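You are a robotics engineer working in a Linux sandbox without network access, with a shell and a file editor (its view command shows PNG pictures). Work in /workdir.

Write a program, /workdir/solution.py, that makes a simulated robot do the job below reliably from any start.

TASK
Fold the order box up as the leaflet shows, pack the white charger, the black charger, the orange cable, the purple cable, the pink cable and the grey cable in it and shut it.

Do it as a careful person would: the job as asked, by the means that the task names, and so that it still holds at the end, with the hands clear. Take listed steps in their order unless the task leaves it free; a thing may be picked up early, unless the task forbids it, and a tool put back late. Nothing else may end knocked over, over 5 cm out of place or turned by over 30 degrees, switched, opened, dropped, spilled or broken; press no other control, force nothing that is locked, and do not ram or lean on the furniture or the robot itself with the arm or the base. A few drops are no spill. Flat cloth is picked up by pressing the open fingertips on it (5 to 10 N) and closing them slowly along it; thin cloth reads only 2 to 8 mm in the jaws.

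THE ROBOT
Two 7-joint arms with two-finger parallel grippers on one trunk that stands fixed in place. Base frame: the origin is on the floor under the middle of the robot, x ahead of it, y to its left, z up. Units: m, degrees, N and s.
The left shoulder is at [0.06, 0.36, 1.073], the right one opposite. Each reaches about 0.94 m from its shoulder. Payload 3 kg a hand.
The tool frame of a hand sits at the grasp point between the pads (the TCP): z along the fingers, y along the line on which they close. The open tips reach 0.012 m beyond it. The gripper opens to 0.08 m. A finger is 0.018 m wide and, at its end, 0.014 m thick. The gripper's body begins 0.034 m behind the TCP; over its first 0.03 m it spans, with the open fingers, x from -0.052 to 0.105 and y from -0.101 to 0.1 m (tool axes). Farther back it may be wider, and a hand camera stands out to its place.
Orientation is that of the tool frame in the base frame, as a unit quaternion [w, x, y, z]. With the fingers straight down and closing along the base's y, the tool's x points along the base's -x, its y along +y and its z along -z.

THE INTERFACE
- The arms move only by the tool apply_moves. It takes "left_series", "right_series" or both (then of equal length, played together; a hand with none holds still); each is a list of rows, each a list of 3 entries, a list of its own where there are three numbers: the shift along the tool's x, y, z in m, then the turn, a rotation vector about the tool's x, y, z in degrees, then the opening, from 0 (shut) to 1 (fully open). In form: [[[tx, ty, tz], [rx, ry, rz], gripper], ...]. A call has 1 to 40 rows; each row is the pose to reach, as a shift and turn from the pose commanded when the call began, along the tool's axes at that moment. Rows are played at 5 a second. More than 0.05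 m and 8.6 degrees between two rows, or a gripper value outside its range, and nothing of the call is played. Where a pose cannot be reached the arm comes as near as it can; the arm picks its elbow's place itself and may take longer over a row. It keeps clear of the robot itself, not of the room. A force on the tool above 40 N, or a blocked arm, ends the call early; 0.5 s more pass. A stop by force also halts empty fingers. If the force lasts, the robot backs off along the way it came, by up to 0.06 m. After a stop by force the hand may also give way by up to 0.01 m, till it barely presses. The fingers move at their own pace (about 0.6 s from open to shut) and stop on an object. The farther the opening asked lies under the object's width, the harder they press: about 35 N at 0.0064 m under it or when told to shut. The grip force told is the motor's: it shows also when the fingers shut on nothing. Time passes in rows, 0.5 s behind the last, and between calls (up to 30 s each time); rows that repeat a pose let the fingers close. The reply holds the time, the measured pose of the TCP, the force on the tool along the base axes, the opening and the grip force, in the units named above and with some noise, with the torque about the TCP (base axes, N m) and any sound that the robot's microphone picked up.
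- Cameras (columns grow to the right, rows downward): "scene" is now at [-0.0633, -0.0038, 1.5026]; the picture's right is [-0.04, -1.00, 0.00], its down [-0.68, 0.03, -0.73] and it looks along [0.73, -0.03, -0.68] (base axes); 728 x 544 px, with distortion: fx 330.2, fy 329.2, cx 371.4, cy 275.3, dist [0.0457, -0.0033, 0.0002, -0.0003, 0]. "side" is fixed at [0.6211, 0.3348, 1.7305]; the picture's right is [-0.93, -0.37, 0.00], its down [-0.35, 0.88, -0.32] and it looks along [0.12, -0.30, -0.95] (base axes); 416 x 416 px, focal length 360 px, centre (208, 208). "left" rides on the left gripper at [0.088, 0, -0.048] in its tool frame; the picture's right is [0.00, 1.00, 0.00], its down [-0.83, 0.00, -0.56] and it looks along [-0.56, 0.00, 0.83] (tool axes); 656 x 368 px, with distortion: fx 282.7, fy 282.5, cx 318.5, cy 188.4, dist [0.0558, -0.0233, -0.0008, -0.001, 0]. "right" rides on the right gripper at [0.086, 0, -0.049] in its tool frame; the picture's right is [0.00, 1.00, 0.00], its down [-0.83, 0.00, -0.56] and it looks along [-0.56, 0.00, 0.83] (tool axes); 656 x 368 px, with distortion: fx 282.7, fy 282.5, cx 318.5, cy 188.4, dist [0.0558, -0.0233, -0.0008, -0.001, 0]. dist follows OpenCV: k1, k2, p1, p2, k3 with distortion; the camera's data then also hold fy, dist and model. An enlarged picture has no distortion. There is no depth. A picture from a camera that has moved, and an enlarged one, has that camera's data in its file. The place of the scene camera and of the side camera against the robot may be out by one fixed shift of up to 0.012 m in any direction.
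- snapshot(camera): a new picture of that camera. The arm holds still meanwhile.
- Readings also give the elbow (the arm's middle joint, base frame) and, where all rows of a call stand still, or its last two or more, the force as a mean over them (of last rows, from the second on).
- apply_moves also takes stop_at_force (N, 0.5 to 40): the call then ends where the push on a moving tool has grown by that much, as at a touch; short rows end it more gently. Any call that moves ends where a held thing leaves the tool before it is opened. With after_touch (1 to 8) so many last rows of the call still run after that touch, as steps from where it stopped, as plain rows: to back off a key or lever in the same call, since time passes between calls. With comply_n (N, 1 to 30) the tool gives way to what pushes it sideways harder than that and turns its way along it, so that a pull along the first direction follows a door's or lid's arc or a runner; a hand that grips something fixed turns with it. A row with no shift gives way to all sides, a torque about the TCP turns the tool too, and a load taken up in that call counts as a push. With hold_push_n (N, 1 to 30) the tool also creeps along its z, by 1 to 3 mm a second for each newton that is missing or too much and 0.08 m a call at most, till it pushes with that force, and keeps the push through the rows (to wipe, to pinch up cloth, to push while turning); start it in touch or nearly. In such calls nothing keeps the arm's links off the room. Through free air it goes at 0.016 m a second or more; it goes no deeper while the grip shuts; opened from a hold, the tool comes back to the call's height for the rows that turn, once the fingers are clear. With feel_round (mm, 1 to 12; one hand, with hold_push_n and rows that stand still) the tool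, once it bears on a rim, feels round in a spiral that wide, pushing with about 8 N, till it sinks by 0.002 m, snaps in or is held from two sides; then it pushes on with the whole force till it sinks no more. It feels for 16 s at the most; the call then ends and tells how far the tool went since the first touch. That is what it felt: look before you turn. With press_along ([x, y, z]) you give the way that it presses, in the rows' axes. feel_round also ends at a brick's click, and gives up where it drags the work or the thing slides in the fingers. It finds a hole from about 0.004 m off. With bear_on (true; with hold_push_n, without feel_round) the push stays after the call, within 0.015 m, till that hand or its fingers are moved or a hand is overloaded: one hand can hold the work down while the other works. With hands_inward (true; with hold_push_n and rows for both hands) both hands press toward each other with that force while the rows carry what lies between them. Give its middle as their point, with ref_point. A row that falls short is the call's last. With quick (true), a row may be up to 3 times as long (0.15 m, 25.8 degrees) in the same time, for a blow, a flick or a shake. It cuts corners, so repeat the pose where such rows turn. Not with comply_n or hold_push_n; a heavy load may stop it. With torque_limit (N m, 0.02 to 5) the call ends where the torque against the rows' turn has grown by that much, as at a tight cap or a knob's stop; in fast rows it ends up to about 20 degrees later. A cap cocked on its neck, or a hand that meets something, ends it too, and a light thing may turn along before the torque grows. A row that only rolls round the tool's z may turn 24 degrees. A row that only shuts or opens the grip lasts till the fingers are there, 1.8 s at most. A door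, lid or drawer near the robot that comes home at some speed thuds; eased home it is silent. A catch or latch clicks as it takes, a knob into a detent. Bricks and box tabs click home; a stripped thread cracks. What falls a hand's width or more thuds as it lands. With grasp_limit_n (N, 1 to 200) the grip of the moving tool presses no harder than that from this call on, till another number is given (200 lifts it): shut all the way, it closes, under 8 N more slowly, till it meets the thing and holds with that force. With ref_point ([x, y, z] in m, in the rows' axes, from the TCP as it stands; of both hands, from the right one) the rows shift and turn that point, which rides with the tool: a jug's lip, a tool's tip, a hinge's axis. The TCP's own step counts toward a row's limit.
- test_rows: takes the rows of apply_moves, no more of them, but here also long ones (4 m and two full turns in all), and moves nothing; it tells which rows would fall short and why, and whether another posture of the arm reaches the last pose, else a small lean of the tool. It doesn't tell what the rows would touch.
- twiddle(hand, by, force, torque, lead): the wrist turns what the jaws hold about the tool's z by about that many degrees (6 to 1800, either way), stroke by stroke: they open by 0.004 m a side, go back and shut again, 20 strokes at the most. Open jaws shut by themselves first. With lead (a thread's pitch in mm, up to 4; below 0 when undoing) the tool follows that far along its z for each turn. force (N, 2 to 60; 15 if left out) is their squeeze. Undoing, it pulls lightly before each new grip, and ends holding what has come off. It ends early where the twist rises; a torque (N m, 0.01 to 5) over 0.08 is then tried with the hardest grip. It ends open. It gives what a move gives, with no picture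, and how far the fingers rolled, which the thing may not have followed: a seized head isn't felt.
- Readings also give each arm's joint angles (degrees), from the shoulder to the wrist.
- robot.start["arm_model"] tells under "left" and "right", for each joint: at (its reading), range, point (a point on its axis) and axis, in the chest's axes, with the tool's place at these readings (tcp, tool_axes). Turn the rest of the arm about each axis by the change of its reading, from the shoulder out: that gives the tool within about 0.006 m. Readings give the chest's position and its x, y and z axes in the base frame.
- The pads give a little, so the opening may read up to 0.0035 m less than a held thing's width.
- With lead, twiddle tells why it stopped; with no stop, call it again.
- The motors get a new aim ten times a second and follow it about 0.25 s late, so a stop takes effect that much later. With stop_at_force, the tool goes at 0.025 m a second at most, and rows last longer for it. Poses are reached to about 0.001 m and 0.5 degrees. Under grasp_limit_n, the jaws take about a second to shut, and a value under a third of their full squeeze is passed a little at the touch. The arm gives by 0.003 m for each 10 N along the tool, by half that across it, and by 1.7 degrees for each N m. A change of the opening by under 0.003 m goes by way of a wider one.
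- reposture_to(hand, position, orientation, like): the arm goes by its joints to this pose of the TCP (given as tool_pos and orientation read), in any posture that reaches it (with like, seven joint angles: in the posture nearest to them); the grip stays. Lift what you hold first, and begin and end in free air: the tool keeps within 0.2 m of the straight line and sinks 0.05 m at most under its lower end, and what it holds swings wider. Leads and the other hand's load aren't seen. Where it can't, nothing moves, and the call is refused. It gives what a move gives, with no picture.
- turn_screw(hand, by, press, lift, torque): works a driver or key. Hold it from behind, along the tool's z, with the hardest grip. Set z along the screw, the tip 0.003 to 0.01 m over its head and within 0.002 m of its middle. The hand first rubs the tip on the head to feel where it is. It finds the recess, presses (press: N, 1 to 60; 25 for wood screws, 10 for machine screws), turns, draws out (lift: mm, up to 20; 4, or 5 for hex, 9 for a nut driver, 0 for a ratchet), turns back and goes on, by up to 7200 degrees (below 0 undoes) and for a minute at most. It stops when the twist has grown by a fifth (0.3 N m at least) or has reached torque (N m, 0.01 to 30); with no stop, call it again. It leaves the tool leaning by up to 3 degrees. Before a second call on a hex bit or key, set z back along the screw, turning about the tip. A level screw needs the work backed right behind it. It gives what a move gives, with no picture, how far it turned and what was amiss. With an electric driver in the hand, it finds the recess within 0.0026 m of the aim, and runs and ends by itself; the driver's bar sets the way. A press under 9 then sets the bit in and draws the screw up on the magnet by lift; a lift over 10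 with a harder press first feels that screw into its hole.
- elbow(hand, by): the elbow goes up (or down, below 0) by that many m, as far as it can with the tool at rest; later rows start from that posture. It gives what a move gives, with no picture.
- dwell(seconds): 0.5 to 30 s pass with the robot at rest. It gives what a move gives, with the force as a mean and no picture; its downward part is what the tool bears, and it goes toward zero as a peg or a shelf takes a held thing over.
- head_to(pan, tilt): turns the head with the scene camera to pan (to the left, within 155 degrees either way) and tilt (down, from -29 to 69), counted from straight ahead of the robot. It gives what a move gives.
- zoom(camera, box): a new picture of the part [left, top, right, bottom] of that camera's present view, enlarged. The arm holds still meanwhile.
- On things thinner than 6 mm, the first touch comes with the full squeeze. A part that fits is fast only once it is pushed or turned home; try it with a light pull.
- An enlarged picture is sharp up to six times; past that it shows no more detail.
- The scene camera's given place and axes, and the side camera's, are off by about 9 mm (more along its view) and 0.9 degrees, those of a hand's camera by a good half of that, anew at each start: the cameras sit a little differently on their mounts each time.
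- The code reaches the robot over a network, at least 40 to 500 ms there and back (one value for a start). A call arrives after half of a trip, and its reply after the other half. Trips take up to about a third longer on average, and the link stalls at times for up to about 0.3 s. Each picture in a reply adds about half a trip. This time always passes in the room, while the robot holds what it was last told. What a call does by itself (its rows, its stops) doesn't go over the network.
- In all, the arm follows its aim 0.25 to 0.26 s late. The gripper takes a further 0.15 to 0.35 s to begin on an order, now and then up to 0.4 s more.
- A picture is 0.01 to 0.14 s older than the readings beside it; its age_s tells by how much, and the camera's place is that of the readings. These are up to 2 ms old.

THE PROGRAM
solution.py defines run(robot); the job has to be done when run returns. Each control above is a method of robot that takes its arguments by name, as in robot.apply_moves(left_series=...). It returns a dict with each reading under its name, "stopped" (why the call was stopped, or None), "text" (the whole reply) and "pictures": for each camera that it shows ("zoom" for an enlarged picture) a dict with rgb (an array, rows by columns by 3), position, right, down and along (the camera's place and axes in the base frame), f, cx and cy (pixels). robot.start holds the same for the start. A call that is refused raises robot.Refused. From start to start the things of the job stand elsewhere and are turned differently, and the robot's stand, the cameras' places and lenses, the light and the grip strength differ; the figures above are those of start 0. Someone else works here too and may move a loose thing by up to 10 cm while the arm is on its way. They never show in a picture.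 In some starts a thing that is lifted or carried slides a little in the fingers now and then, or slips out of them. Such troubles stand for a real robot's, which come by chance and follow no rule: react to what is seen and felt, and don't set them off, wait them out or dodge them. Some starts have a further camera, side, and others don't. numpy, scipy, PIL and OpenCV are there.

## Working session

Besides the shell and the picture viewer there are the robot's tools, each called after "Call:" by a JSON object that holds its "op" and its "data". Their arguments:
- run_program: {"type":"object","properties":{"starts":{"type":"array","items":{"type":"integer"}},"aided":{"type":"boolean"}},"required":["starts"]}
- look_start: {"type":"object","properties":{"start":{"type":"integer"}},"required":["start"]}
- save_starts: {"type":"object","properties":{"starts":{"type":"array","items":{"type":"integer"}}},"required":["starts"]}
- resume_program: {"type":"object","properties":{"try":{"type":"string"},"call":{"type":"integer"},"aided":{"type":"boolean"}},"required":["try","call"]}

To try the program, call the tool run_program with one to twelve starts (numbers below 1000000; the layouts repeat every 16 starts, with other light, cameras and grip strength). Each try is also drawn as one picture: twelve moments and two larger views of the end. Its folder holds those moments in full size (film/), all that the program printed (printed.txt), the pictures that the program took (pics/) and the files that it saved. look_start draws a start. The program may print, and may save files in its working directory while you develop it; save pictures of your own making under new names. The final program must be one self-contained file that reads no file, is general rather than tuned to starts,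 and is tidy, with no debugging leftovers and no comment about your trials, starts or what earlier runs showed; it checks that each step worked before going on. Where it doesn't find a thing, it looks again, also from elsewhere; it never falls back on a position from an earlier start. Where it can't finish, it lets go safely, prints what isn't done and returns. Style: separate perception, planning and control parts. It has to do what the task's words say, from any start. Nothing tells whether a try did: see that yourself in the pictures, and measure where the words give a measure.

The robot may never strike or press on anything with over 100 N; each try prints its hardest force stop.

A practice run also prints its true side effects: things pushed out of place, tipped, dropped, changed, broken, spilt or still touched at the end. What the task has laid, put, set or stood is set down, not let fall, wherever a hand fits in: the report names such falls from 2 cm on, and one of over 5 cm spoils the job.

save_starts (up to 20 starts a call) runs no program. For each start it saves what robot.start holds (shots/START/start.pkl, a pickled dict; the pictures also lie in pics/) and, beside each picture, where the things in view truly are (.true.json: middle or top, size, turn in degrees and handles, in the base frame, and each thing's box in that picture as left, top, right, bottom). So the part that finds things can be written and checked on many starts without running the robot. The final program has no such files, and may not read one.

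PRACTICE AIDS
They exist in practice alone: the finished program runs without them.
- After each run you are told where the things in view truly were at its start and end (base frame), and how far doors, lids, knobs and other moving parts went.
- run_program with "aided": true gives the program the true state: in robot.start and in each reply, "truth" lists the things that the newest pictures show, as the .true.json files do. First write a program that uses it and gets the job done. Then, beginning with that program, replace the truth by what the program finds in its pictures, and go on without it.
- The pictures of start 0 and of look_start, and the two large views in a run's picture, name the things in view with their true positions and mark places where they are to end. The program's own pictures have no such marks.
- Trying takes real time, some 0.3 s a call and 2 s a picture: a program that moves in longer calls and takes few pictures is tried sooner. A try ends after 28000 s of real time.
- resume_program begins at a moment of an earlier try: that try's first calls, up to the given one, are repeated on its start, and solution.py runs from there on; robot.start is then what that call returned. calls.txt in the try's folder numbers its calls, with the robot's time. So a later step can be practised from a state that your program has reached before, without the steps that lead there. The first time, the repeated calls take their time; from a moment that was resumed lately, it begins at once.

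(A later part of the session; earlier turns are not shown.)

Call:
{"op": "run_program", "data": {"starts": [2], "aided": true}}

```text
start 2: the program ran to its end; ended at 61 s after 68 calls; force stops 0; side effects: none; picture: runs/014_start2/film.png
truly, at the start (base frame, m): order box middle [0.726, 0.013, 0.741], turned 8.0 degrees; white charger middle [0.91, -0.201, 0.752], turned -64.0 degrees; order box inside top [0.725, 0.014, 0.743], turned 8.0 degrees; black charger middle [0.62, -0.296, 0.752], turned -2.0 degrees; orange cable middle [0.661, -0.453, 0.749], turned -118.0 degrees; purple cable middle [0.867, -0.306, 0.749], turned -79.0 degrees; pink cable middle [0.776, -0.293, 0.749], turned 168.0 degrees; grey cable middle [0.639, -0.378, 0.749], turned 163.0 degrees; order box left back ear middle [0.595, 0.106, 0.741], turned to 0.0 degrees (shut 90.0, open 0.0); order box left side middle [0.61, -0.004, 0.741], turned to 0.0 degrees (shut 90.0, open 0.0); order box left lid wing middle [0.589, 0.217, 0.741], turned to 0.0 degrees (shut 90.0, open 0.0); order box left front ear middle [0.626, -0.115, 0.741], turned to -0.0 degrees (shut 90.0, open 0.0); order box back wall middle [0.71, 0.123, 0.741], turned to -0.0 degrees (shut 90.0, open 0.0); order box lid middle [0.695, 0.229, 0.741], turned to 0.0 degrees (shut 90.0, open 0.0); order box inner wall middle [0.75, -0.154, 0.741], turned to -0.0 degrees (shut 90.0, open 0.0); order box front wall middle [0.742, -0.098, 0.741], turned to -0.0 degrees (shut 90.0, open 0.0)
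truly, at the end (base frame, m): order box middle [0.664, 0.029, 0.742], turned 8.0 degrees; white charger middle [0.91, -0.201, 0.752], turned -64.0 degrees; order box inside top [0.664, 0.031, 0.743], turned 8.0 degrees; black charger middle [0.62, -0.296, 0.752], turned -2.0 degrees; orange cable middle [0.661, -0.453, 0.749], turned -118.0 degrees; purple cable middle [0.867, -0.306, 0.749], turned -79.0 degrees; pink cable middle [0.776, -0.293, 0.749], turned 168.0 degrees; grey cable middle [0.639, -0.378, 0.749], turned 163.0 degrees; order box inner wall middle [0.687, -0.138, 0.742], turned to 0.0 degrees (shut 90.0, open 0.0); order box back wall middle [0.649, 0.14, 0.742], turned to -0.0 degrees (shut 90.0, open 0.0); order box lid middle [0.634, 0.245, 0.741], turned to 0.0 degrees (shut 90.0, open 0.0); order box wall top middle [0.684, -0.11, 0.742], turned to 0.0 degrees (shut 90.0, open 0.0); order box front wall middle [0.68, -0.082, 0.742], turned to 0.0 degrees (shut 90.0, open 0.0); order box left front ear middle [0.564, -0.098, 0.742], turned to -0.0 degrees (shut 90.0, open 0.0); order box right lid wing middle [0.739, 0.263, 0.742], turned to 0.0 degrees (shut 90.0, open 0.0); order box right back ear middle [0.764, 0.155, 0.742], turned to 0.1 degrees (shut 90.0, open 0.0)
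truly, parts that move: order box left back ear turns from 90 (shut) to 0 (open) degrees: 0 at the start, 0 to 0.2 on the way, 0.2 at the end; order box left side turns from 90 (shut) to 0 (open) degrees: 0 at the start, 0 to 0.2 on the way, 0.2 at the end; order box left lid wing turns from 90 (shut) to 0 (open) degrees: 0 at the start, 0 to 0 on the way, 0 at the end; order box left front ear turns from 90 (shut) to 0 (open) degrees: -0 at the start, -0 to -0 on the way, -0 at the end; order box back wall turns from 90 (shut) to 0 (open) degrees: -0 at the start, -0 to 0.1 on the way, -0 at the end; order box lid turns from 90 (shut) to 0 (open) degrees: 0 at the start, 0 to 0 on the way, 0 at the end; order box inner wall turns from 90 (shut) to 0 (open) degrees: -0 at the start, -0 to -0 on the way, 0 at the end; order box front wall turns from 90 (shut) to 0 (open) degrees: -0 at the start, -0 to -0 on the way, 0 at the end
```

```bash
cd /workdir && cat $(ls -d runs/* | tail -1)/log.txt | sed -E 's/\|[^|]*\|//; s/ r:.*//' | cut -c1-700 | head -30
```

```text
{'gap': 80} 4 0.002 (-20, 0)
hold t=6.8 box=[0.0, 0.0, 1.0] 8.0 tilt 0  l:[-0.9, 30.3, 15.1] F[-0.9, -0.6, 6.4] g80.0
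drag t=9.4 box=[-13.0, 1.0, 1.0] 8.0 tilt 0  l:[-18.8, 31.5, 15.2] F[3.1, 1.4, 7.9] g80.1
{'gap': 80} 10 0.002 (0, 20)
hold t=14.5 box=[0.0, 0.0, 1.0] 8.0 tilt 0  l:[0.6, 29.8, 15.1] F[1.2, -1.2, 16.7] g80.0
drag t=17.1 box=[-3.0, 13.0, 1.0] 8.0 tilt 0  l:[-1.8, 46.4, 15.2] F[-0.8, -4.8, 15.0] g79.0
{'gap': 80} 10 0.008 (-20, 0)
hold t=22.2 box=[0.0, 0.0, 1.0] 8.0 tilt 0  l:[-0.4, 30.5, 15.2] F[0.4, 2.4, 14.5] g79.9
drag t=23.4 box=[-16.0, -1.0, 1.0] 8.0 tilt 0  l:[-17.9, 30.3, 15.1] F[4.8, -0.9, 14.1] g79.8
{'gap': 80, 'ay': -10, 'off': (-8.6, 0)} 4 0.002 (-20, 0)
hold t=28.5 box=[0.0, 0.0, 1.0] 8.0 tilt 0  l:[7.0, 30.4, 16.6] F[1.2, 0.4, 7.8] g79.9
drag t=31.1 box=[-16.0, -1.0, 1.0] 7.0 tilt 0  l:[-13.0, 30.6, 16.6] F[2.8, 1.0, 5.9] g79.9
{'gap': 0} 4 0.002 (20, 0)
hold t=36.2 box=[0.0, 0.0, 1.0] 7.0 tilt 0  l:[-0.6, 30.6, 15.2] F[0.5, 1.9, 5.6] g0.0
drag t=39.0 box=[18.0, -1.0, 1.0] 8.0 tilt 0  l:[18.5, 30.0, 15.3] F[-2.2, -0.7, 9.1] g0.0
{'gap': 80, 'ay': -10, 'off': (-8.6, 0)} 4 0.008 (-30, 0)
hold t=44.1 box=[0.0, 0.0, 1.0] 8.0 tilt 0  l:[6.5, 29.3, 16.5] F[-1.0, -1.0, 6.6] g79.9
drag t=45.5 box=[-24.0, 0.0, 1.0] 8.0 tilt 0  l:[-23.4, 30.4, 16.6] F[3.0, -0.5, 7.6] g79.9
{'gap': 80} 1.5 0.002 (0, 20)
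hold t=50.4 box=[0.0, 0.0, 1.0] 8.0 tilt 0  l:[0.7, 29.0, 15.3] F[0.3, 0.7, 3.4] g80.0
drag t=53.0 box=[-0.0, 6.0, 1.0] 8.0 tilt 0  l:[-0.2, 49.5, 15.4] F[-1.1, -1.7, 5.6] g79.6
{'stopped': None, 'text': 'right hand would fall short: row 2 (row 2: the arm would meet the other arm; short by 0.092 m and 0.0 degrees; another posture of the arm reaches the last pose)', 'right hand would fall short': 'row 2 (row 2: the arm would meet the other arm; short by 0.092 m and 0.0 degrees; another posture of the arm reaches the last pose)', 'truth': [{'name': 'order box', 'centre': [0.664, 0.029, 0.742], 'size': [0.183, 0.173, 0.003], 'yaw': 8.0, 'tilt': 0, 'foot_top_z': [0.74, 0.743]}, {'name': 'white charger', 'centre': [0.91, -0.201, 0.752], 'size': [0.059, 0.034, 0.024], 'yaw': -64.0, 'tilt': 0, 'foot_top_z': [0.74, 0.764]}, {'name': 'order box inside', 'top': [0.664, 0.031,
0 0 0 -1 right hand would fall short: row 21, 22, 23 (row 21: the arm would meet the other arm; short by 0.011 m and 0.0 degrees; another posture of the arm reaches the last pose)
0 0 -0.707 -0.707 right hand would fall short: row 12, 13, 14, 15, 16, 17, 18, 19, 20, 21, 22, 23 (row 12: the arm would meet the other arm; short by 0.007 m and 0.0 degrees; another posture of the arm reaches the last
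0 0 -1 0 right hand would fall short: row 8, 9, 10, 11, 12, 13, 14, 15, 16, 17, 18, 19, 20, 21, 22, 23 (row 8: the arm would meet the other arm; short by 0.01 m and 0.0 degrees; no clear posture reaches the la
0 0 0.707 -0.707 right hand would fall short: row 1, 2, 3, 4, 5, 6, 7, 12, 18, 19, 20, 21, 22, 23 (row 1: the arm is stretched; short by 0.004 m and 1.0 degrees; another posture of the arm reaches the last pose)
0 90 0 -1 right hand would fall short: row 21, 22, 23 (row 21: the arm would meet the other arm; short by 0.011 m and 0.0 degrees; another posture of the arm reaches the last pose)
0 90 -0.707 -0.707 right hand would fall short: row 12, 13, 14, 15, 16, 17, 18, 19, 20, 21, 22, 23 (row 12: the arm would meet the other arm; short by 0.007 m and 0.0 degrees; another posture of the arm reaches the last
0 90 -1 0 right hand would fall short: row 8, 9, 10, 11, 12, 13, 14, 15, 16, 17, 18, 19, 20, 21, 22, 23 (row 8: the arm would meet the other arm; short by 0.013 m and 0.0 degrees; no clear posture reaches the l
0 90 0.707 -0.707 right hand would fall short: row 1, 2, 3, 4, 5, 6, 7, 12, 18, 19, 20, 21, 22, 23 (row 1: the arm is stretched; short by 0.004 m and 1.0 degrees; another posture of the arm reaches the last pose)
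```

```bash
cd /workdir && tail -28 $(ls -d runs/* | tail -1)/log.txt | cut -c1-60 | sed 's/right hand would fall short//'
```

```text
0 170 0 -1 : row 21, 22, 23 (row 
0 170 -0.707 -0.707 : row 12, 13,
0 170 -1 0 : row 8, 9, 10, 11, 12
0 170 0.707 -0.707 : row 1, 2, 3,
-90 0 0 -1 : row 21, 22, 23 (row 
-90 0 -0.707 -0.707 : row 16, 17,
-90 0 -1 0 : row 7, 8, 9, 10, 11,
-90 0 0.707 -0.707 : row 2, 3, 4,
-90 90 0 -1 : row 21, 22, 23 (row
-90 90 -0.707 -0.707 : row 16, 17
-90 90 -1 0 : row 8, 9, 10, 11, 1
-90 90 0.707 -0.707 : row 2, 3, 4
-90 170 0 -1 : row 21, 22, 23 (ro
-90 170 -0.707 -0.707 : row 15, 1
-90 170 -1 0 : row 8, 9, 10, 11, 
-90 170 0.707 -0.707 : row 1, 2, 
-180 0 0 -1 : row 21, 22, 23 (row
-180 0 -0.707 -0.707 : row 19, 20
-180 0 -1 0 : row 9, 10, 11, 12, 
-180 0 0.707 -0.707 : row 1, 2, 3
-180 90 0 -1 : row 22, 23 (row 22
-180 90 -0.707 -0.707 : row 19, 2
-180 90 -1 0 : row 9, 10, 11, 12,
-180 90 0.707 -0.707 : row 1, 2, 
-180 170 0 -1 : row 22, 23 (row 2
-180 170 -0.707 -0.707 : row 19, 
-180 170 -1 0 : row 9, 10, 11, 12
-180 170 0.707 -0.707 : row 1, 2,
```

```bash
cd /workdir; ls; ls dev runs; cat dev/lib0.py dev/lib1.py
```

```text
dev
pics
runs
shots
solution.py
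start0
dev:
e1.py
e2.py
e3.py
e4.py
kin.py
lib0.py
lib1.py
mont.py
t.py
vis.py

runs:
002_start0
003_start0
004_start0
005_start2
006_start2
007_start2
008_start2
009_start2
010_start2
011_start10
012_start10
013_start2
014_start2
import numpy as np, pickle
from scipy.spatial.transform import Rotation as Ro
np.set_printoptions(precision=4,suppress=True,linewidth=200)
def quat(R):
    x=Ro.from_matrix(R).as_quat(); return [float(x[3]),float(x[0]),float(x[1]),float(x[2])]
def mat(q): return Ro.from_quat([q[1],q[2],q[3],q[0]]).as_matrix()
def rx(d): return Ro.from_euler('x',d,degrees=True).as_matrix()
def ry(d): return Ro.from_euler('y',d,degrees=True).as_matrix()
def rz(d): return Ro.from_euler('z',d,degrees=True).as_matrix()
R0=np.diag([-1.,1,-1])
class Bot:
    def __init__(s,robot):
        s.r=robot; s.last=robot.start; s.cmd={}; s.T={}
        for h in('left','right'): s.sync(h); 
        s.g={h:min(1,robot.start[h+'_finger_gap']/0.08) for h in('left','right')}
        s.note(robot.start)
    def note(s,r):
        if 'left_tool_pos' in r: s.last=r
        for t in r.get('truth') or []: s.T[t['name'].replace('order box ','')]=t
        return r
    def sync(s,h):
        s.cmd[h]=(np.array(s.last[h+'_tool_pos']),mat(s.last[h+'_orientation']))
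    def repo(s,h,p,R,**k):
        r=s.note(s.r.reposture_to(hand=h,position=[float(v) for v in p],orientation=quat(R),**k)); s.cmd[h]=(np.array(p,float),R); return r
    def move(s,left=None,right=None,step=0.03,ang=7,**kw):
        W={h:w for h,w in(('left',left),('right',right)) if w}
        n=len(next(iter(W.values())))
        cur={h:(*s.cmd[h],s.g[h]) for h in W}; rows={h:[] for h in W}
        for i in range(n):
            tg={};m=1
            for h in W:
                p,R,g=W[h][i]; c=cur[h]
                p=c[0] if p is None else np.array(p,float); R=c[1] if R is None else R; g=c[2] if g is None else g
                rv=Ro.from_matrix(c[1].T@R).as_rotvec()
                m=max(m,int(np.ceil(np.linalg.norm(p-c[0])/step)),int(np.ceil(np.degrees(np.linalg.norm(rv))/ang)))
                tg[h]=(p,R,g,rv)
            for h in W:
                c=cur[h];p,R,g,rv=tg[h]
                for k in range(1,m+1):
                    u=k/m; rows[h].append((c[0]+(p-c[0])*u,c[1]@Ro.from_rotvec(rv*u).as_matrix(),c[2]+(g-c[2])*u))
                cur[h]=(p,R,g)
        N=len(next(iter(rows.values())))
        for a in range(0,N,40):
            args={}
            for h in W:
                p0,Rc=s.cmd[h]
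                args[h+'_series']=[[(Rc.T@(p-p0)).tolist(),np.degrees(Ro.from_matrix(Rc.T@R).as_rotvec()).tolist(),float(np.clip(g,0,1))] for p,R,g in rows[h][a:a+40]]
            r=s.note(s.r.apply_moves(**args,**kw))
            for h in W:
                p,R,g=rows[h][a:a+40][-1]; s.cmd[h]=(p,R); s.g[h]=g
            extra=[l for l in r['text'].split('\n') if not l.startswith(('left_','right_','chest','head','time','left joints allow','stops so far','stopped in','right joints allow'))]
            if extra: print('   txt:',extra)
            if 'out of reach' in r['text'] and not r['stopped']: r['stopped']='short'
            if r['stopped']:
                print('   STOP',r['stopped'][:110])
                for h in W: s.sync(h)
                break
        return r
    def snap(s,c): return s.note(s.r.snapshot(camera=c))
    def zoom(s,c,b): return s.note(s.r.zoom(camera=c,box=[float(v) for v in b]))
SH={'left side':'LS','right side':'RS','left front ear':'LFE','right front ear':'RFE','left back ear':'LBE','right back ear':'RBE','front wall':'FW','wall top':'WT','inner wall':'IW','back wall':'BW','lid':'LID','left lid wing':'LW','right lid wing':'RW','lid flap':'FL'}
def rep(b,tag=''):
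    r=b.last; t={x['name'].replace('order box ',''):x for x in r.get('truth') or []}
    bx=b.T['order box']
    s=' '.join(f"{SH[n]}={t[n]['now']:.0f}" for n in SH if n in t)
    hs=''
    for h in('left','right'):
        hs+=f" {h[0]}:{np.round(b.B.inv(r[h+'_tool_pos']),1).tolist()} F{np.round(b.B.R.T@np.array(r.get(h+'_mean force',r[h+'_force'])),1).tolist()} g{r[h+'_finger_gap']*1000:.1f}"
    print(f"{tag} t={r['time_s']} box={np.round(b.B.inv(bx['centre'])).tolist()} {bx['yaw']} tilt {bx['tilt']} | {s} |{hs}")
class Frame:
    def __init__(s,c,yaw): s.o=np.array([c[0],c[1],0.74]); s.R=rz(yaw); s.yaw=yaw
    def __call__(s,x,y,z): return s.o+s.R@np.array([x,y,z])/1000
    def inv(s,p): return s.R.T@(np.array(p)-s.o)*1000
def boxframe(b):
    t=b.T['order box']; b.B=Frame(t['centre'],t['yaw']); return b.B
def sind(a): return np.sin(np.radians(a))
def cosd(a): return np.cos(np.radians(a))
import builtins
def print(*a):
    with open('log.txt','a') as f: builtins.print(*a,file=f)
W=[(None,None,None)]
TIP=12.2; HW=8.6; TH=13.3
def T(b,x,y,z,yaw=0,gap=0,ax=0,ay=0,off=(0,0)):
    """finger-tip point (offset in box axes before tilt) at x,y,z; ax, ay: tilt about box x, y"""
    R=rx(ax)@ry(ay); p=np.array([x,y,z])+R@np.array([-off[0],-off[1],TIP])
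    return (b.B(*p),b.B.R@R@rz(yaw)@R0,gap/80)
def ang(b,n): return b.T[[k for k,v in SH.items() if v==n][0]]['now']
def fine(b):
    t={x['name'].replace('order box ',''):x for x in b.last['truth']}
    c=t['order box']; ys=[]
    for n,s in(('left side',180),('right side',0),('front wall',-90),('back wall',90)):
        if n in t:
            d=np.array(t[n]['pivot'])-c['centre']; ys.append((np.degrees(np.arctan2(d[1],d[0]))-s+180)%360-180)
    b.B=Frame(c['centre'],np.mean(ys+[c['yaw']]*2)); return b.B
def hold(b,h,x,y,yaw=0,gap=80,ax=0,ay=0,depth=10,z=3,off=(0,0)):
    k=dict(yaw=yaw,gap=gap,ax=ax,ay=ay,off=off)
    b.move(**{h:[T(b,x,y,z+15,**k)]+W},step=0.02)
    b.move(**{h:[T(b,x,y,z,**k),T(b,x-0.3*depth,y+(0.15 if h=='left' else -0.15)*depth,z-depth,**k)]+W*3},step=0.004); rep(b,'hold')
def look(b,cam='side',size=0.42,at=(0,60,30)):
    p=b.r.start['pictures'].get(cam) if cam in b.r.start['pictures'] else None
    if p is None or cam!='side':
        if not hasattr(b,'cams'): b.cams={}
        if cam not in b.cams: b.cams[cam]=b.snap(cam)['pictures'][cam]
        p=b.cams[cam]
    d=b.B(*at)-p['position']; z=d@p['along']; u=p['f']*(d@p['right'])/z+p['cx']; v=p['f']*(d@p['down'])/z+p['cy']; s=p['f']*size/z/2
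    H,Wd=p['rgb'].shape[:2]
    return b.zoom(cam,[max(0,u-s),max(0,v-s*H/Wd),min(Wd,u+s),min(H,v+s*H/Wd)])
```

```bash
cd /workdir; cat dev/e2.py dev/e3.py dev/e4.py dev/kin.py dev/vis.py dev/mont.py; ls shots/0 shots/0/pics; cat shots/0/pics/000_scene.true.json | head -150
```

```text
W=[(None,None,None)]
def run(robot):
    b=Bot(robot); B=boxframe(b)
    RL=B.R@rx(-35)@rz(-90)@R0
    def pad(x,y,z,t,off=-13.3):
        R=ry(-t); p=np.array([x,y,z])+R@np.array([off,0,12.2])
        return (b.B(*p),b.B.R@R@rz(90)@R0,1 if off>0 else 0)
    def st(tag):
        r=b.last; print(tag,r['time_s'],'LS',b.T['left side']['now'],'edge',np.round(b.B.inv(b.T['left side']['pivot'])[0]-50,1),b.T['order box']['yaw'],b.T['order box']['tilt'],np.round(b.B.inv(r['right_tool_pos']),1),np.round(B.R.T@r.get('right_mean force',r['right_force']),1),np.round(B.R.T@r.get('left_mean force',r['left_force']),1))
    Y=-35
    b.move(left=[(B(-10,30,150),RL,1)],right=[pad(-147,Y-40,100,0)])
    b.snap('left'); b.snap('right')
    b.move(left=[(B(0,30,35),RL,0.7)]*3,right=[pad(-147,Y,20,0)]*3); rep(b)
    b.move(left=[(B(0,30,15),RL,0.7),(B(-4,32,2),RL,0.7)]+W*3,step=0.003); rep(b)
    for k in range(4):
        boxframe(b); e=-141.5; t=0
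        b.move(right=[pad(e-2,Y,6,t),W[0],pad(e-2,Y,-0.7,t),W[0],pad(e+2,Y,-0.7,t)]+W*3,step=0.002); st('pre')
        b.move(right=[pad(e+4,Y,6,t)],step=0.05); st('up')
        if b.T['left side']['now']>2.5: break
        b.move(right=[pad(e-10,Y,8,t),pad(e-10,Y,15,t)]); st('off')
    def arc(a,r=44): return pad(-91.5-r*cosd(a),Y,r*sind(a),0)
    for a0,a1 in((10,15),(15,20),(20,25),(25,30),(30,35),(35,45),(45,60)):
        b.move(right=[arc(a) for a in np.linspace(a0,a1,3)]+[arc(a1)]*5); st(f'a{a1}')
    if b.T['left side']['now']<5: return
    b.move(right=[pad(-135,Y,10,0),pad(-150,Y,10,0)],step=0.01); st('off')
    for x in (-105,-93,-83,-73,-63):
        b.move(right=[pad(-145,Y,4,0),pad(-135,Y,4,0),pad(-110,Y,25,0),pad(x,Y,30,0)]+W*5,step=0.008); st(f'x{x}')
        b.move(right=[pad(-145,Y,25,0)],step=0.015); st('off')
    for i in range(3):
        b.note(robot.dwell(seconds=10)); st('dwell')
def side(b,h,s,y,yaw,name,final=128):
    k=dict(yaw=yaw,gap=0,off=(-s*HW,0))
    e=141.5
    b.move(**{h:[T(b,s*(e+3),y,15,**k)]+W},step=0.02)
    b.move(**{h:[T(b,s*(e+3),y,-0.7,**k),W[0],T(b,s*(e-2),y,-0.7,**k)]+W*3},step=0.0025); rep(b,'pre')
    b.move(**{h:[T(b,s*(e-4),y,6,**k)]+W*3}); rep(b,'up')
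    arc=lambda a,r=45: T(b,s*(91.5+r*cosd(a)),y,r*sind(a),**k)
    b.move(**{h:[arc(a) for a in range(10,31,5)]+W*3}); rep(b,'30')
    b.move(**{h:[arc(a) for a in range(35,61,5)]+W*3}); rep(b,'60')
    b.move(**{h:[arc(a) for a in range(65,91,5)]+W*3}); rep(b,'90')
    b.move(**{h:[arc(a) for a in range(95,111,5)]+W*3}); rep(b,'110')
    b.move(**{h:[arc(a) for a in np.linspace(115,final,4)]+W*3}); rep(b,'fin')
    b.move(**{h:[arc(a,55) for a in np.linspace(final,80,6)]+[T(b,s*120,y,80,**k)]}); rep(b,'rel')
def run(robot):
    b=Bot(robot); fine(b)
    b.move(left=[T(b,0,30,100,gap=80)],right=[([0.55,-0.25,0.95],R0,0)])
    b.snap('left')
    hold(b,'left',0,30,depth=4)
    b.B=Frame([0.645,0.04],0)
    b.move(left=[T(b,-1.2,30.6,-1,gap=80)]+W*3,step=0.008,ang=2); rep(b,'drag')
    b.move(left=[T(b,0,30,20,gap=80)],step=0.005); rep(b)
    fine(b)
    b.move(left=[T(b,45,60,60,yaw=-90,gap=80),T(b,45,60,60,yaw=-180,gap=80)],right=[T(b,-160,-55,100),T(b,-160,-55,60)]); rep(b)
    hold(b,'left',45,60,yaw=-180)
    look(b)
    side(b,'right',-1,-55,0,'LS')
    b.move(left=[T(b,45,60,20,yaw=-180,gap=80)],step=0.005); fine(b)
    b.move(left=[T(b,155,55,40,yaw=-180)],right=[T(b,-45,-60,80,gap=80)]); rep(b)
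    hold(b,'right',-45,-60)
    look(b)
    side(b,'left',1,55,-180,'RS')
    look(b); rep(b)
import re
def test(b,left=None,right=None):
    args={}
    for h,w in(('left',left),('right',right)):
        if w:
            p0,Rc=b.cmd[h]
            args[h+'_series']=[[(Rc.T@(p-p0)).tolist(),np.degrees(Ro.from_matrix(Rc.T@R).as_rotvec()).tolist(),float(g)] for p,R,g in w]
    return b.r.test_rows(**args)
def run(robot):
    b=Bot(robot); fine(b)
    b.move(left=[T(b,0,30,100,gap=80)],right=[([0.55,-0.25,0.95],R0,0)])
    b.snap('left')
    for k,depth,step,d in ((dict(gap=80),4,0.002,(-20,0)),(dict(gap=80),10,0.002,(0,20)),(dict(gap=80),10,0.008,(-20,0)),(dict(gap=80,ay=-10,off=(-HW,0)),4,0.002,(-20,0)),(dict(gap=0),4,0.002,(20,0)),(dict(gap=80,ay=-10,off=(-HW,0)),4,0.008,(-30,0)),(dict(gap=80),1.5,0.002,(0,20))):
        B=fine(b); print(k,depth,step,d)
        hold(b,'left',0,30,depth=depth,**k)
        b.move(left=[(b.cmd['left'][0]+B.R@np.array([*d,0])/1000,None,None)],step=step); rep(b,'drag')
        b.move(left=[(b.cmd['left'][0]+[0,0,0.02],None,None)],step=0.005)
    b.B=Frame([0.645,0.04],0)
    b.move(left=[T(b,0,150,40,yaw=-90)],right=[T(b,0,-200,40,yaw=45)])
    r=test(b,left=[T(b,0,50,3,yaw=-90)]*2,right=[T(b,0,-200,3,yaw=90),T(b,0,50,3,yaw=90)]); print(r)
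    for ly in(0,-90,-180):
        for ryaw in(0,90,170):
            out=[]
            for dx,dy in((0,-1),(-.707,-.707),(-1,0),(.707,-.707)):
                ds=list(range(280,60,-10))
                L=[T(b,0,60,3,yaw=ly)]*(len(ds)+1)
                Rr=[T(b,dx*280,-220,3,yaw=ryaw)]+[T(b,dx*d,60+dy*d,3,yaw=ryaw) for d in ds]
                r=test(b,left=L,right=Rr)
                print(ly,ryaw,dx,dy,r['text'][:200].replace('\n',' '))
import numpy as np, pickle
from scipy.spatial.transform import Rotation as Ro
def rot(axis,deg):
    a=np.asarray(axis,float); a=a/np.linalg.norm(a); t=np.radians(deg)
    K=np.array([[0,-a[2],a[1]],[a[2],0,-a[0]],[-a[1],a[0],0]])
    return np.eye(3)+np.sin(t)*K+(1-np.cos(t))*K@K
class Arm:
    def __init__(s,start,hand):
        m=start['arm_model'][hand]
        s.at=np.array(m['at']); s.rng=np.array(m['range']); c=np.array(start['chest position'])
        s.pt=np.array(m['point'])+c; s.ax=np.array(m['axis']); s.tcp=np.array(m['tcp'])+c; s.R=np.array(m['tool_axes']).T
    def fk(s,q):
        R=np.eye(3);t=np.zeros(3);P=[];A=[]
        for i in range(7):
            p=R@s.pt[i]+t;a=R@s.ax[i];P.append(p);A.append(a)
            Q=rot(a,q[i]-s.at[i]);R=Q@R;t=Q@(t-p)+p
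        return R@s.tcp+t,R@s.R,np.array(P),np.array(A)
    def ik(s,p,R,q0=None,it=80):
        q=np.array(s.at if q0 is None else q0,float)
        for k in range(it):
            pp,RR,P,A=s.fk(q)
            e=np.r_[p-pp,0.3*Ro.from_matrix(R@RR.T).as_rotvec()]
            if np.linalg.norm(e)<2e-4: break
            J=np.vstack([np.cross(A,pp-P).T,0.3*A.T])
            mid=s.rng.mean(1);half=(s.rng[:,1]-s.rng[:,0])/2
            w=np.clip(1-(np.abs(q-mid)/half)**8,0.02,1)
            dq=w*((J).T@np.linalg.solve((J*w)@J.T+1e-4*np.eye(6),e))
            dq=np.degrees(dq); dq*=min(1,15/np.abs(dq).max())
            q=np.clip(q+dq,s.rng[:,0],s.rng[:,1])
        return q,np.linalg.norm(e)
if __name__=='__main__':
    np.set_printoptions(precision=3,suppress=True,linewidth=200)
    d=pickle.load(open('shots/0/start.pkl','rb'))
    R0=np.diag([-1.,1,-1])
    for h in('left','right'):
        a=Arm(d,h)
        for y in (0.45,0.3,0.15,0,-0.15,-0.3,-0.45):
            out=[]
            for z in (0.76,0.86,0.96):
                best=0
                for x in np.arange(0.4,1.0,0.01):
                    q,e=a.ik(np.array([x,y,z]),R0)
                    if e<1e-3: best=x
                out.append(round(best,2))
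            print(h,y,out)
import numpy as np, json, cv2
def load(f):
    c=json.load(open(f+'.json')); c={k:(np.array(v) if isinstance(v,list) else v) for k,v in c.items()}
    c['rgb']=cv2.imread(f+'.png')[:,:,::-1].copy(); return c
def proj(c,P):
    d=np.asarray(P)-c['position']; z=d@c['along']; x=d@c['right']/z; y=d@c['down']/z
    if 'dist' in c:
        k1,k2,p1,p2,k3=c['dist']; r=x*x+y*y; s=1+k1*r+k2*r*r+k3*r**3
        x,y=x*s+2*p1*x*y+p2*(r+2*x*x),y*s+p1*(r+2*y*y)+2*p2*x*y
    return np.stack([c['f']*x+c['cx'],c.get('fy',c['f'])*y+c['cy']],-1)
def ortho(c,o,ex,ey,xr,yr,res):
    X,Y=np.meshgrid(np.arange(*xr,res),np.arange(*yr,res))
    P=o+X[...,None]*ex+Y[...,None]*ey
    uv=proj(c,P).astype(np.float32)-0.5
    return cv2.remap(c['rgb'],uv[...,0],uv[...,1],cv2.INTER_CUBIC)
import sys
from PIL import Image
def mont(files,out,cols=2,scale=1.0):
    ims=[Image.open(f).convert('RGB') for f in files]
    w=max(i.width for i in ims);h=max(i.height for i in ims)
    rows=(len(ims)+cols-1)//cols
    W=Image.new('RGB',(w*cols,h*rows))
    for k,i in enumerate(ims): W.paste(i,(w*(k%cols),h*(k//cols)))
    if scale!=1: W=W.resize((int(W.width*scale),int(W.height*scale)),Image.LANCZOS)
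    W.save(out)
if __name__=='__main__':
    mont(sys.argv[4:],sys.argv[1],int(sys.argv[2]),float(sys.argv[3]))
shots/0:
pics
start.pkl

shots/0/pics:
000_left.json
000_left.png
000_left.true.json
000_right.json
000_right.png
000_right.true.json
000_scene.json
000_scene.png
000_scene.true.json
000_side.json
000_side.png
000_side.true.json
{"time_s": 0.0, "things": [{"name": "order box", "centre": [0.697, 0.087, 0.741], "size": [0.183, 0.173, 0.003], "yaw": 17.0, "tilt": 0, "foot_top_z": [0.74, 0.743], "box": [298, 261, 363, 312]}, {"name": "white charger", "centre": [0.812, -0.158, 0.752], "size": [0.059, 0.034, 0.024], "yaw": -73.0, "tilt": 0, "foot_top_z": [0.74, 0.764], "box": [390, 252, 409, 264]}, {"name": "order box inside", "top": [0.697, 0.089, 0.743], "size": [0.156, 0.136], "yaw": 17.0}, {"name": "black charger", "centre": [0.664, -0.298, 0.752], "size": [0.059, 0.034, 0.024], "yaw": -172.0, "tilt": 0, "foot_top_z": [0.74, 0.764], "box": [440, 277, 456, 293]}, {"name": "orange cable", "centre": [0.587, -0.272, 0.749], "size": [0.066, 0.027, 0.018], "yaw": -72.0, "tilt": 0, "foot_top_z": [0.74, 0.758], "box": [436, 298, 456, 310]}, {"name": "purple cable", "centre": [0.751, -0.308, 0.749], "size": [0.066, 0.027, 0.018], "yaw": 64.0, "tilt": 0, "foot_top_z": [0.74, 0.758], "box": [436, 263, 456, 274]}, {"name": "pink cable", "centre": [0.883, -0.32, 0.749], "size": [0.066, 0.027, 0.018], "yaw": 123.0, "tilt": 0, "foot_top_z": [0.74, 0.758]}, {"name": "grey cable", "centre": [0.719, -0.163, 0.749], "size": [0.066, 0.027, 0.018], "yaw": -174.0, "tilt": 0, "foot_top_z": [0.74, 0.758], "box": [400, 268, 409, 284]}, {"name": "order box left back ear", "centre": [0.553, 0.16, 0.741], "handles": [[0.557, 0.183, 0.741]], "moves": "turns", "axis": [0.96, 0.29, 0.0], "pivot":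 [0.561, 0.133, 0.741], "now": 0.0, "shut_open": [90.0, 0.0], "box": [290, 312, 313, 327]}, {"name": "order box left side", "centre": [0.586, 0.054, 0.741], "moves": "turns", "axis": [-0.29, 0.96, 0.0], "pivot": [0.61, 0.061, 0.741], "now": 0.0, "shut_open": [90.0, 0.0], "box": [309, 297, 367, 324]}, {"name": "order box back wall", "centre": [0.665, 0.194, 0.741], "moves": "turns", "axis": [0.96, 0.29, 0.0], "pivot": [0.672, 0.17, 0.741], "now": -0.0, "shut_open": [90.0, 0.0], "box": [282, 273, 309, 316]}, {"name": "order box left lid wing", "centre": [0.531, 0.268, 0.741], "handles": [[0.514, 0.275, 0.741]], "moves": "turns", "axis": [-0.29, 0.96, 0.0], "pivot": [0.551, 0.271, 0.741], "now": 0.0, "shut_open": [90.0, 0.0], "box": [236, 315, 290, 339]}, {"name": "order box left front ear", "centre": [0.618, -0.054, 0.741], "handles": [[0.635, -0.073, 0.741]], "moves": "turns", "axis": [-0.96, -0.29, 0.0], "pivot": [0.609, -0.026, 0.741], "now": -0.0, "shut_open": [90.0, 0.0], "box": [363, 293, 384, 308]}, {"name": "order box lid", "centre": [0.634, 0.296, 0.741], "moves": "turns", "axis": [0.96, 0.29, 0.0], "pivot": [0.658, 0.218, 0.741], "now": 0.0, "shut_open": [90.0, 0.0], "box": [230, 277, 291, 329]}, {"name": "order box front wall", "centre": [0.73, -0.02, 0.741], "moves": "turns", "axis": [-0.96, -0.29, 0.0], "pivot": [0.722, 0.005, 0.741], "now": -0.0, "shut_open": [90.0, 0.0], "box": [346, 258, 379, 297]}, {"name": "order box wall top", "centre": [0.738, -0.047, 0.741], "moves": "turns", "axis": [-0.96, -0.29, 0.0], "pivot": [0.737, -0.043, 0.741], "now": -0.0, "shut_open": [90.0, 0.0], "box": [360, 259, 380, 293]}]}
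```

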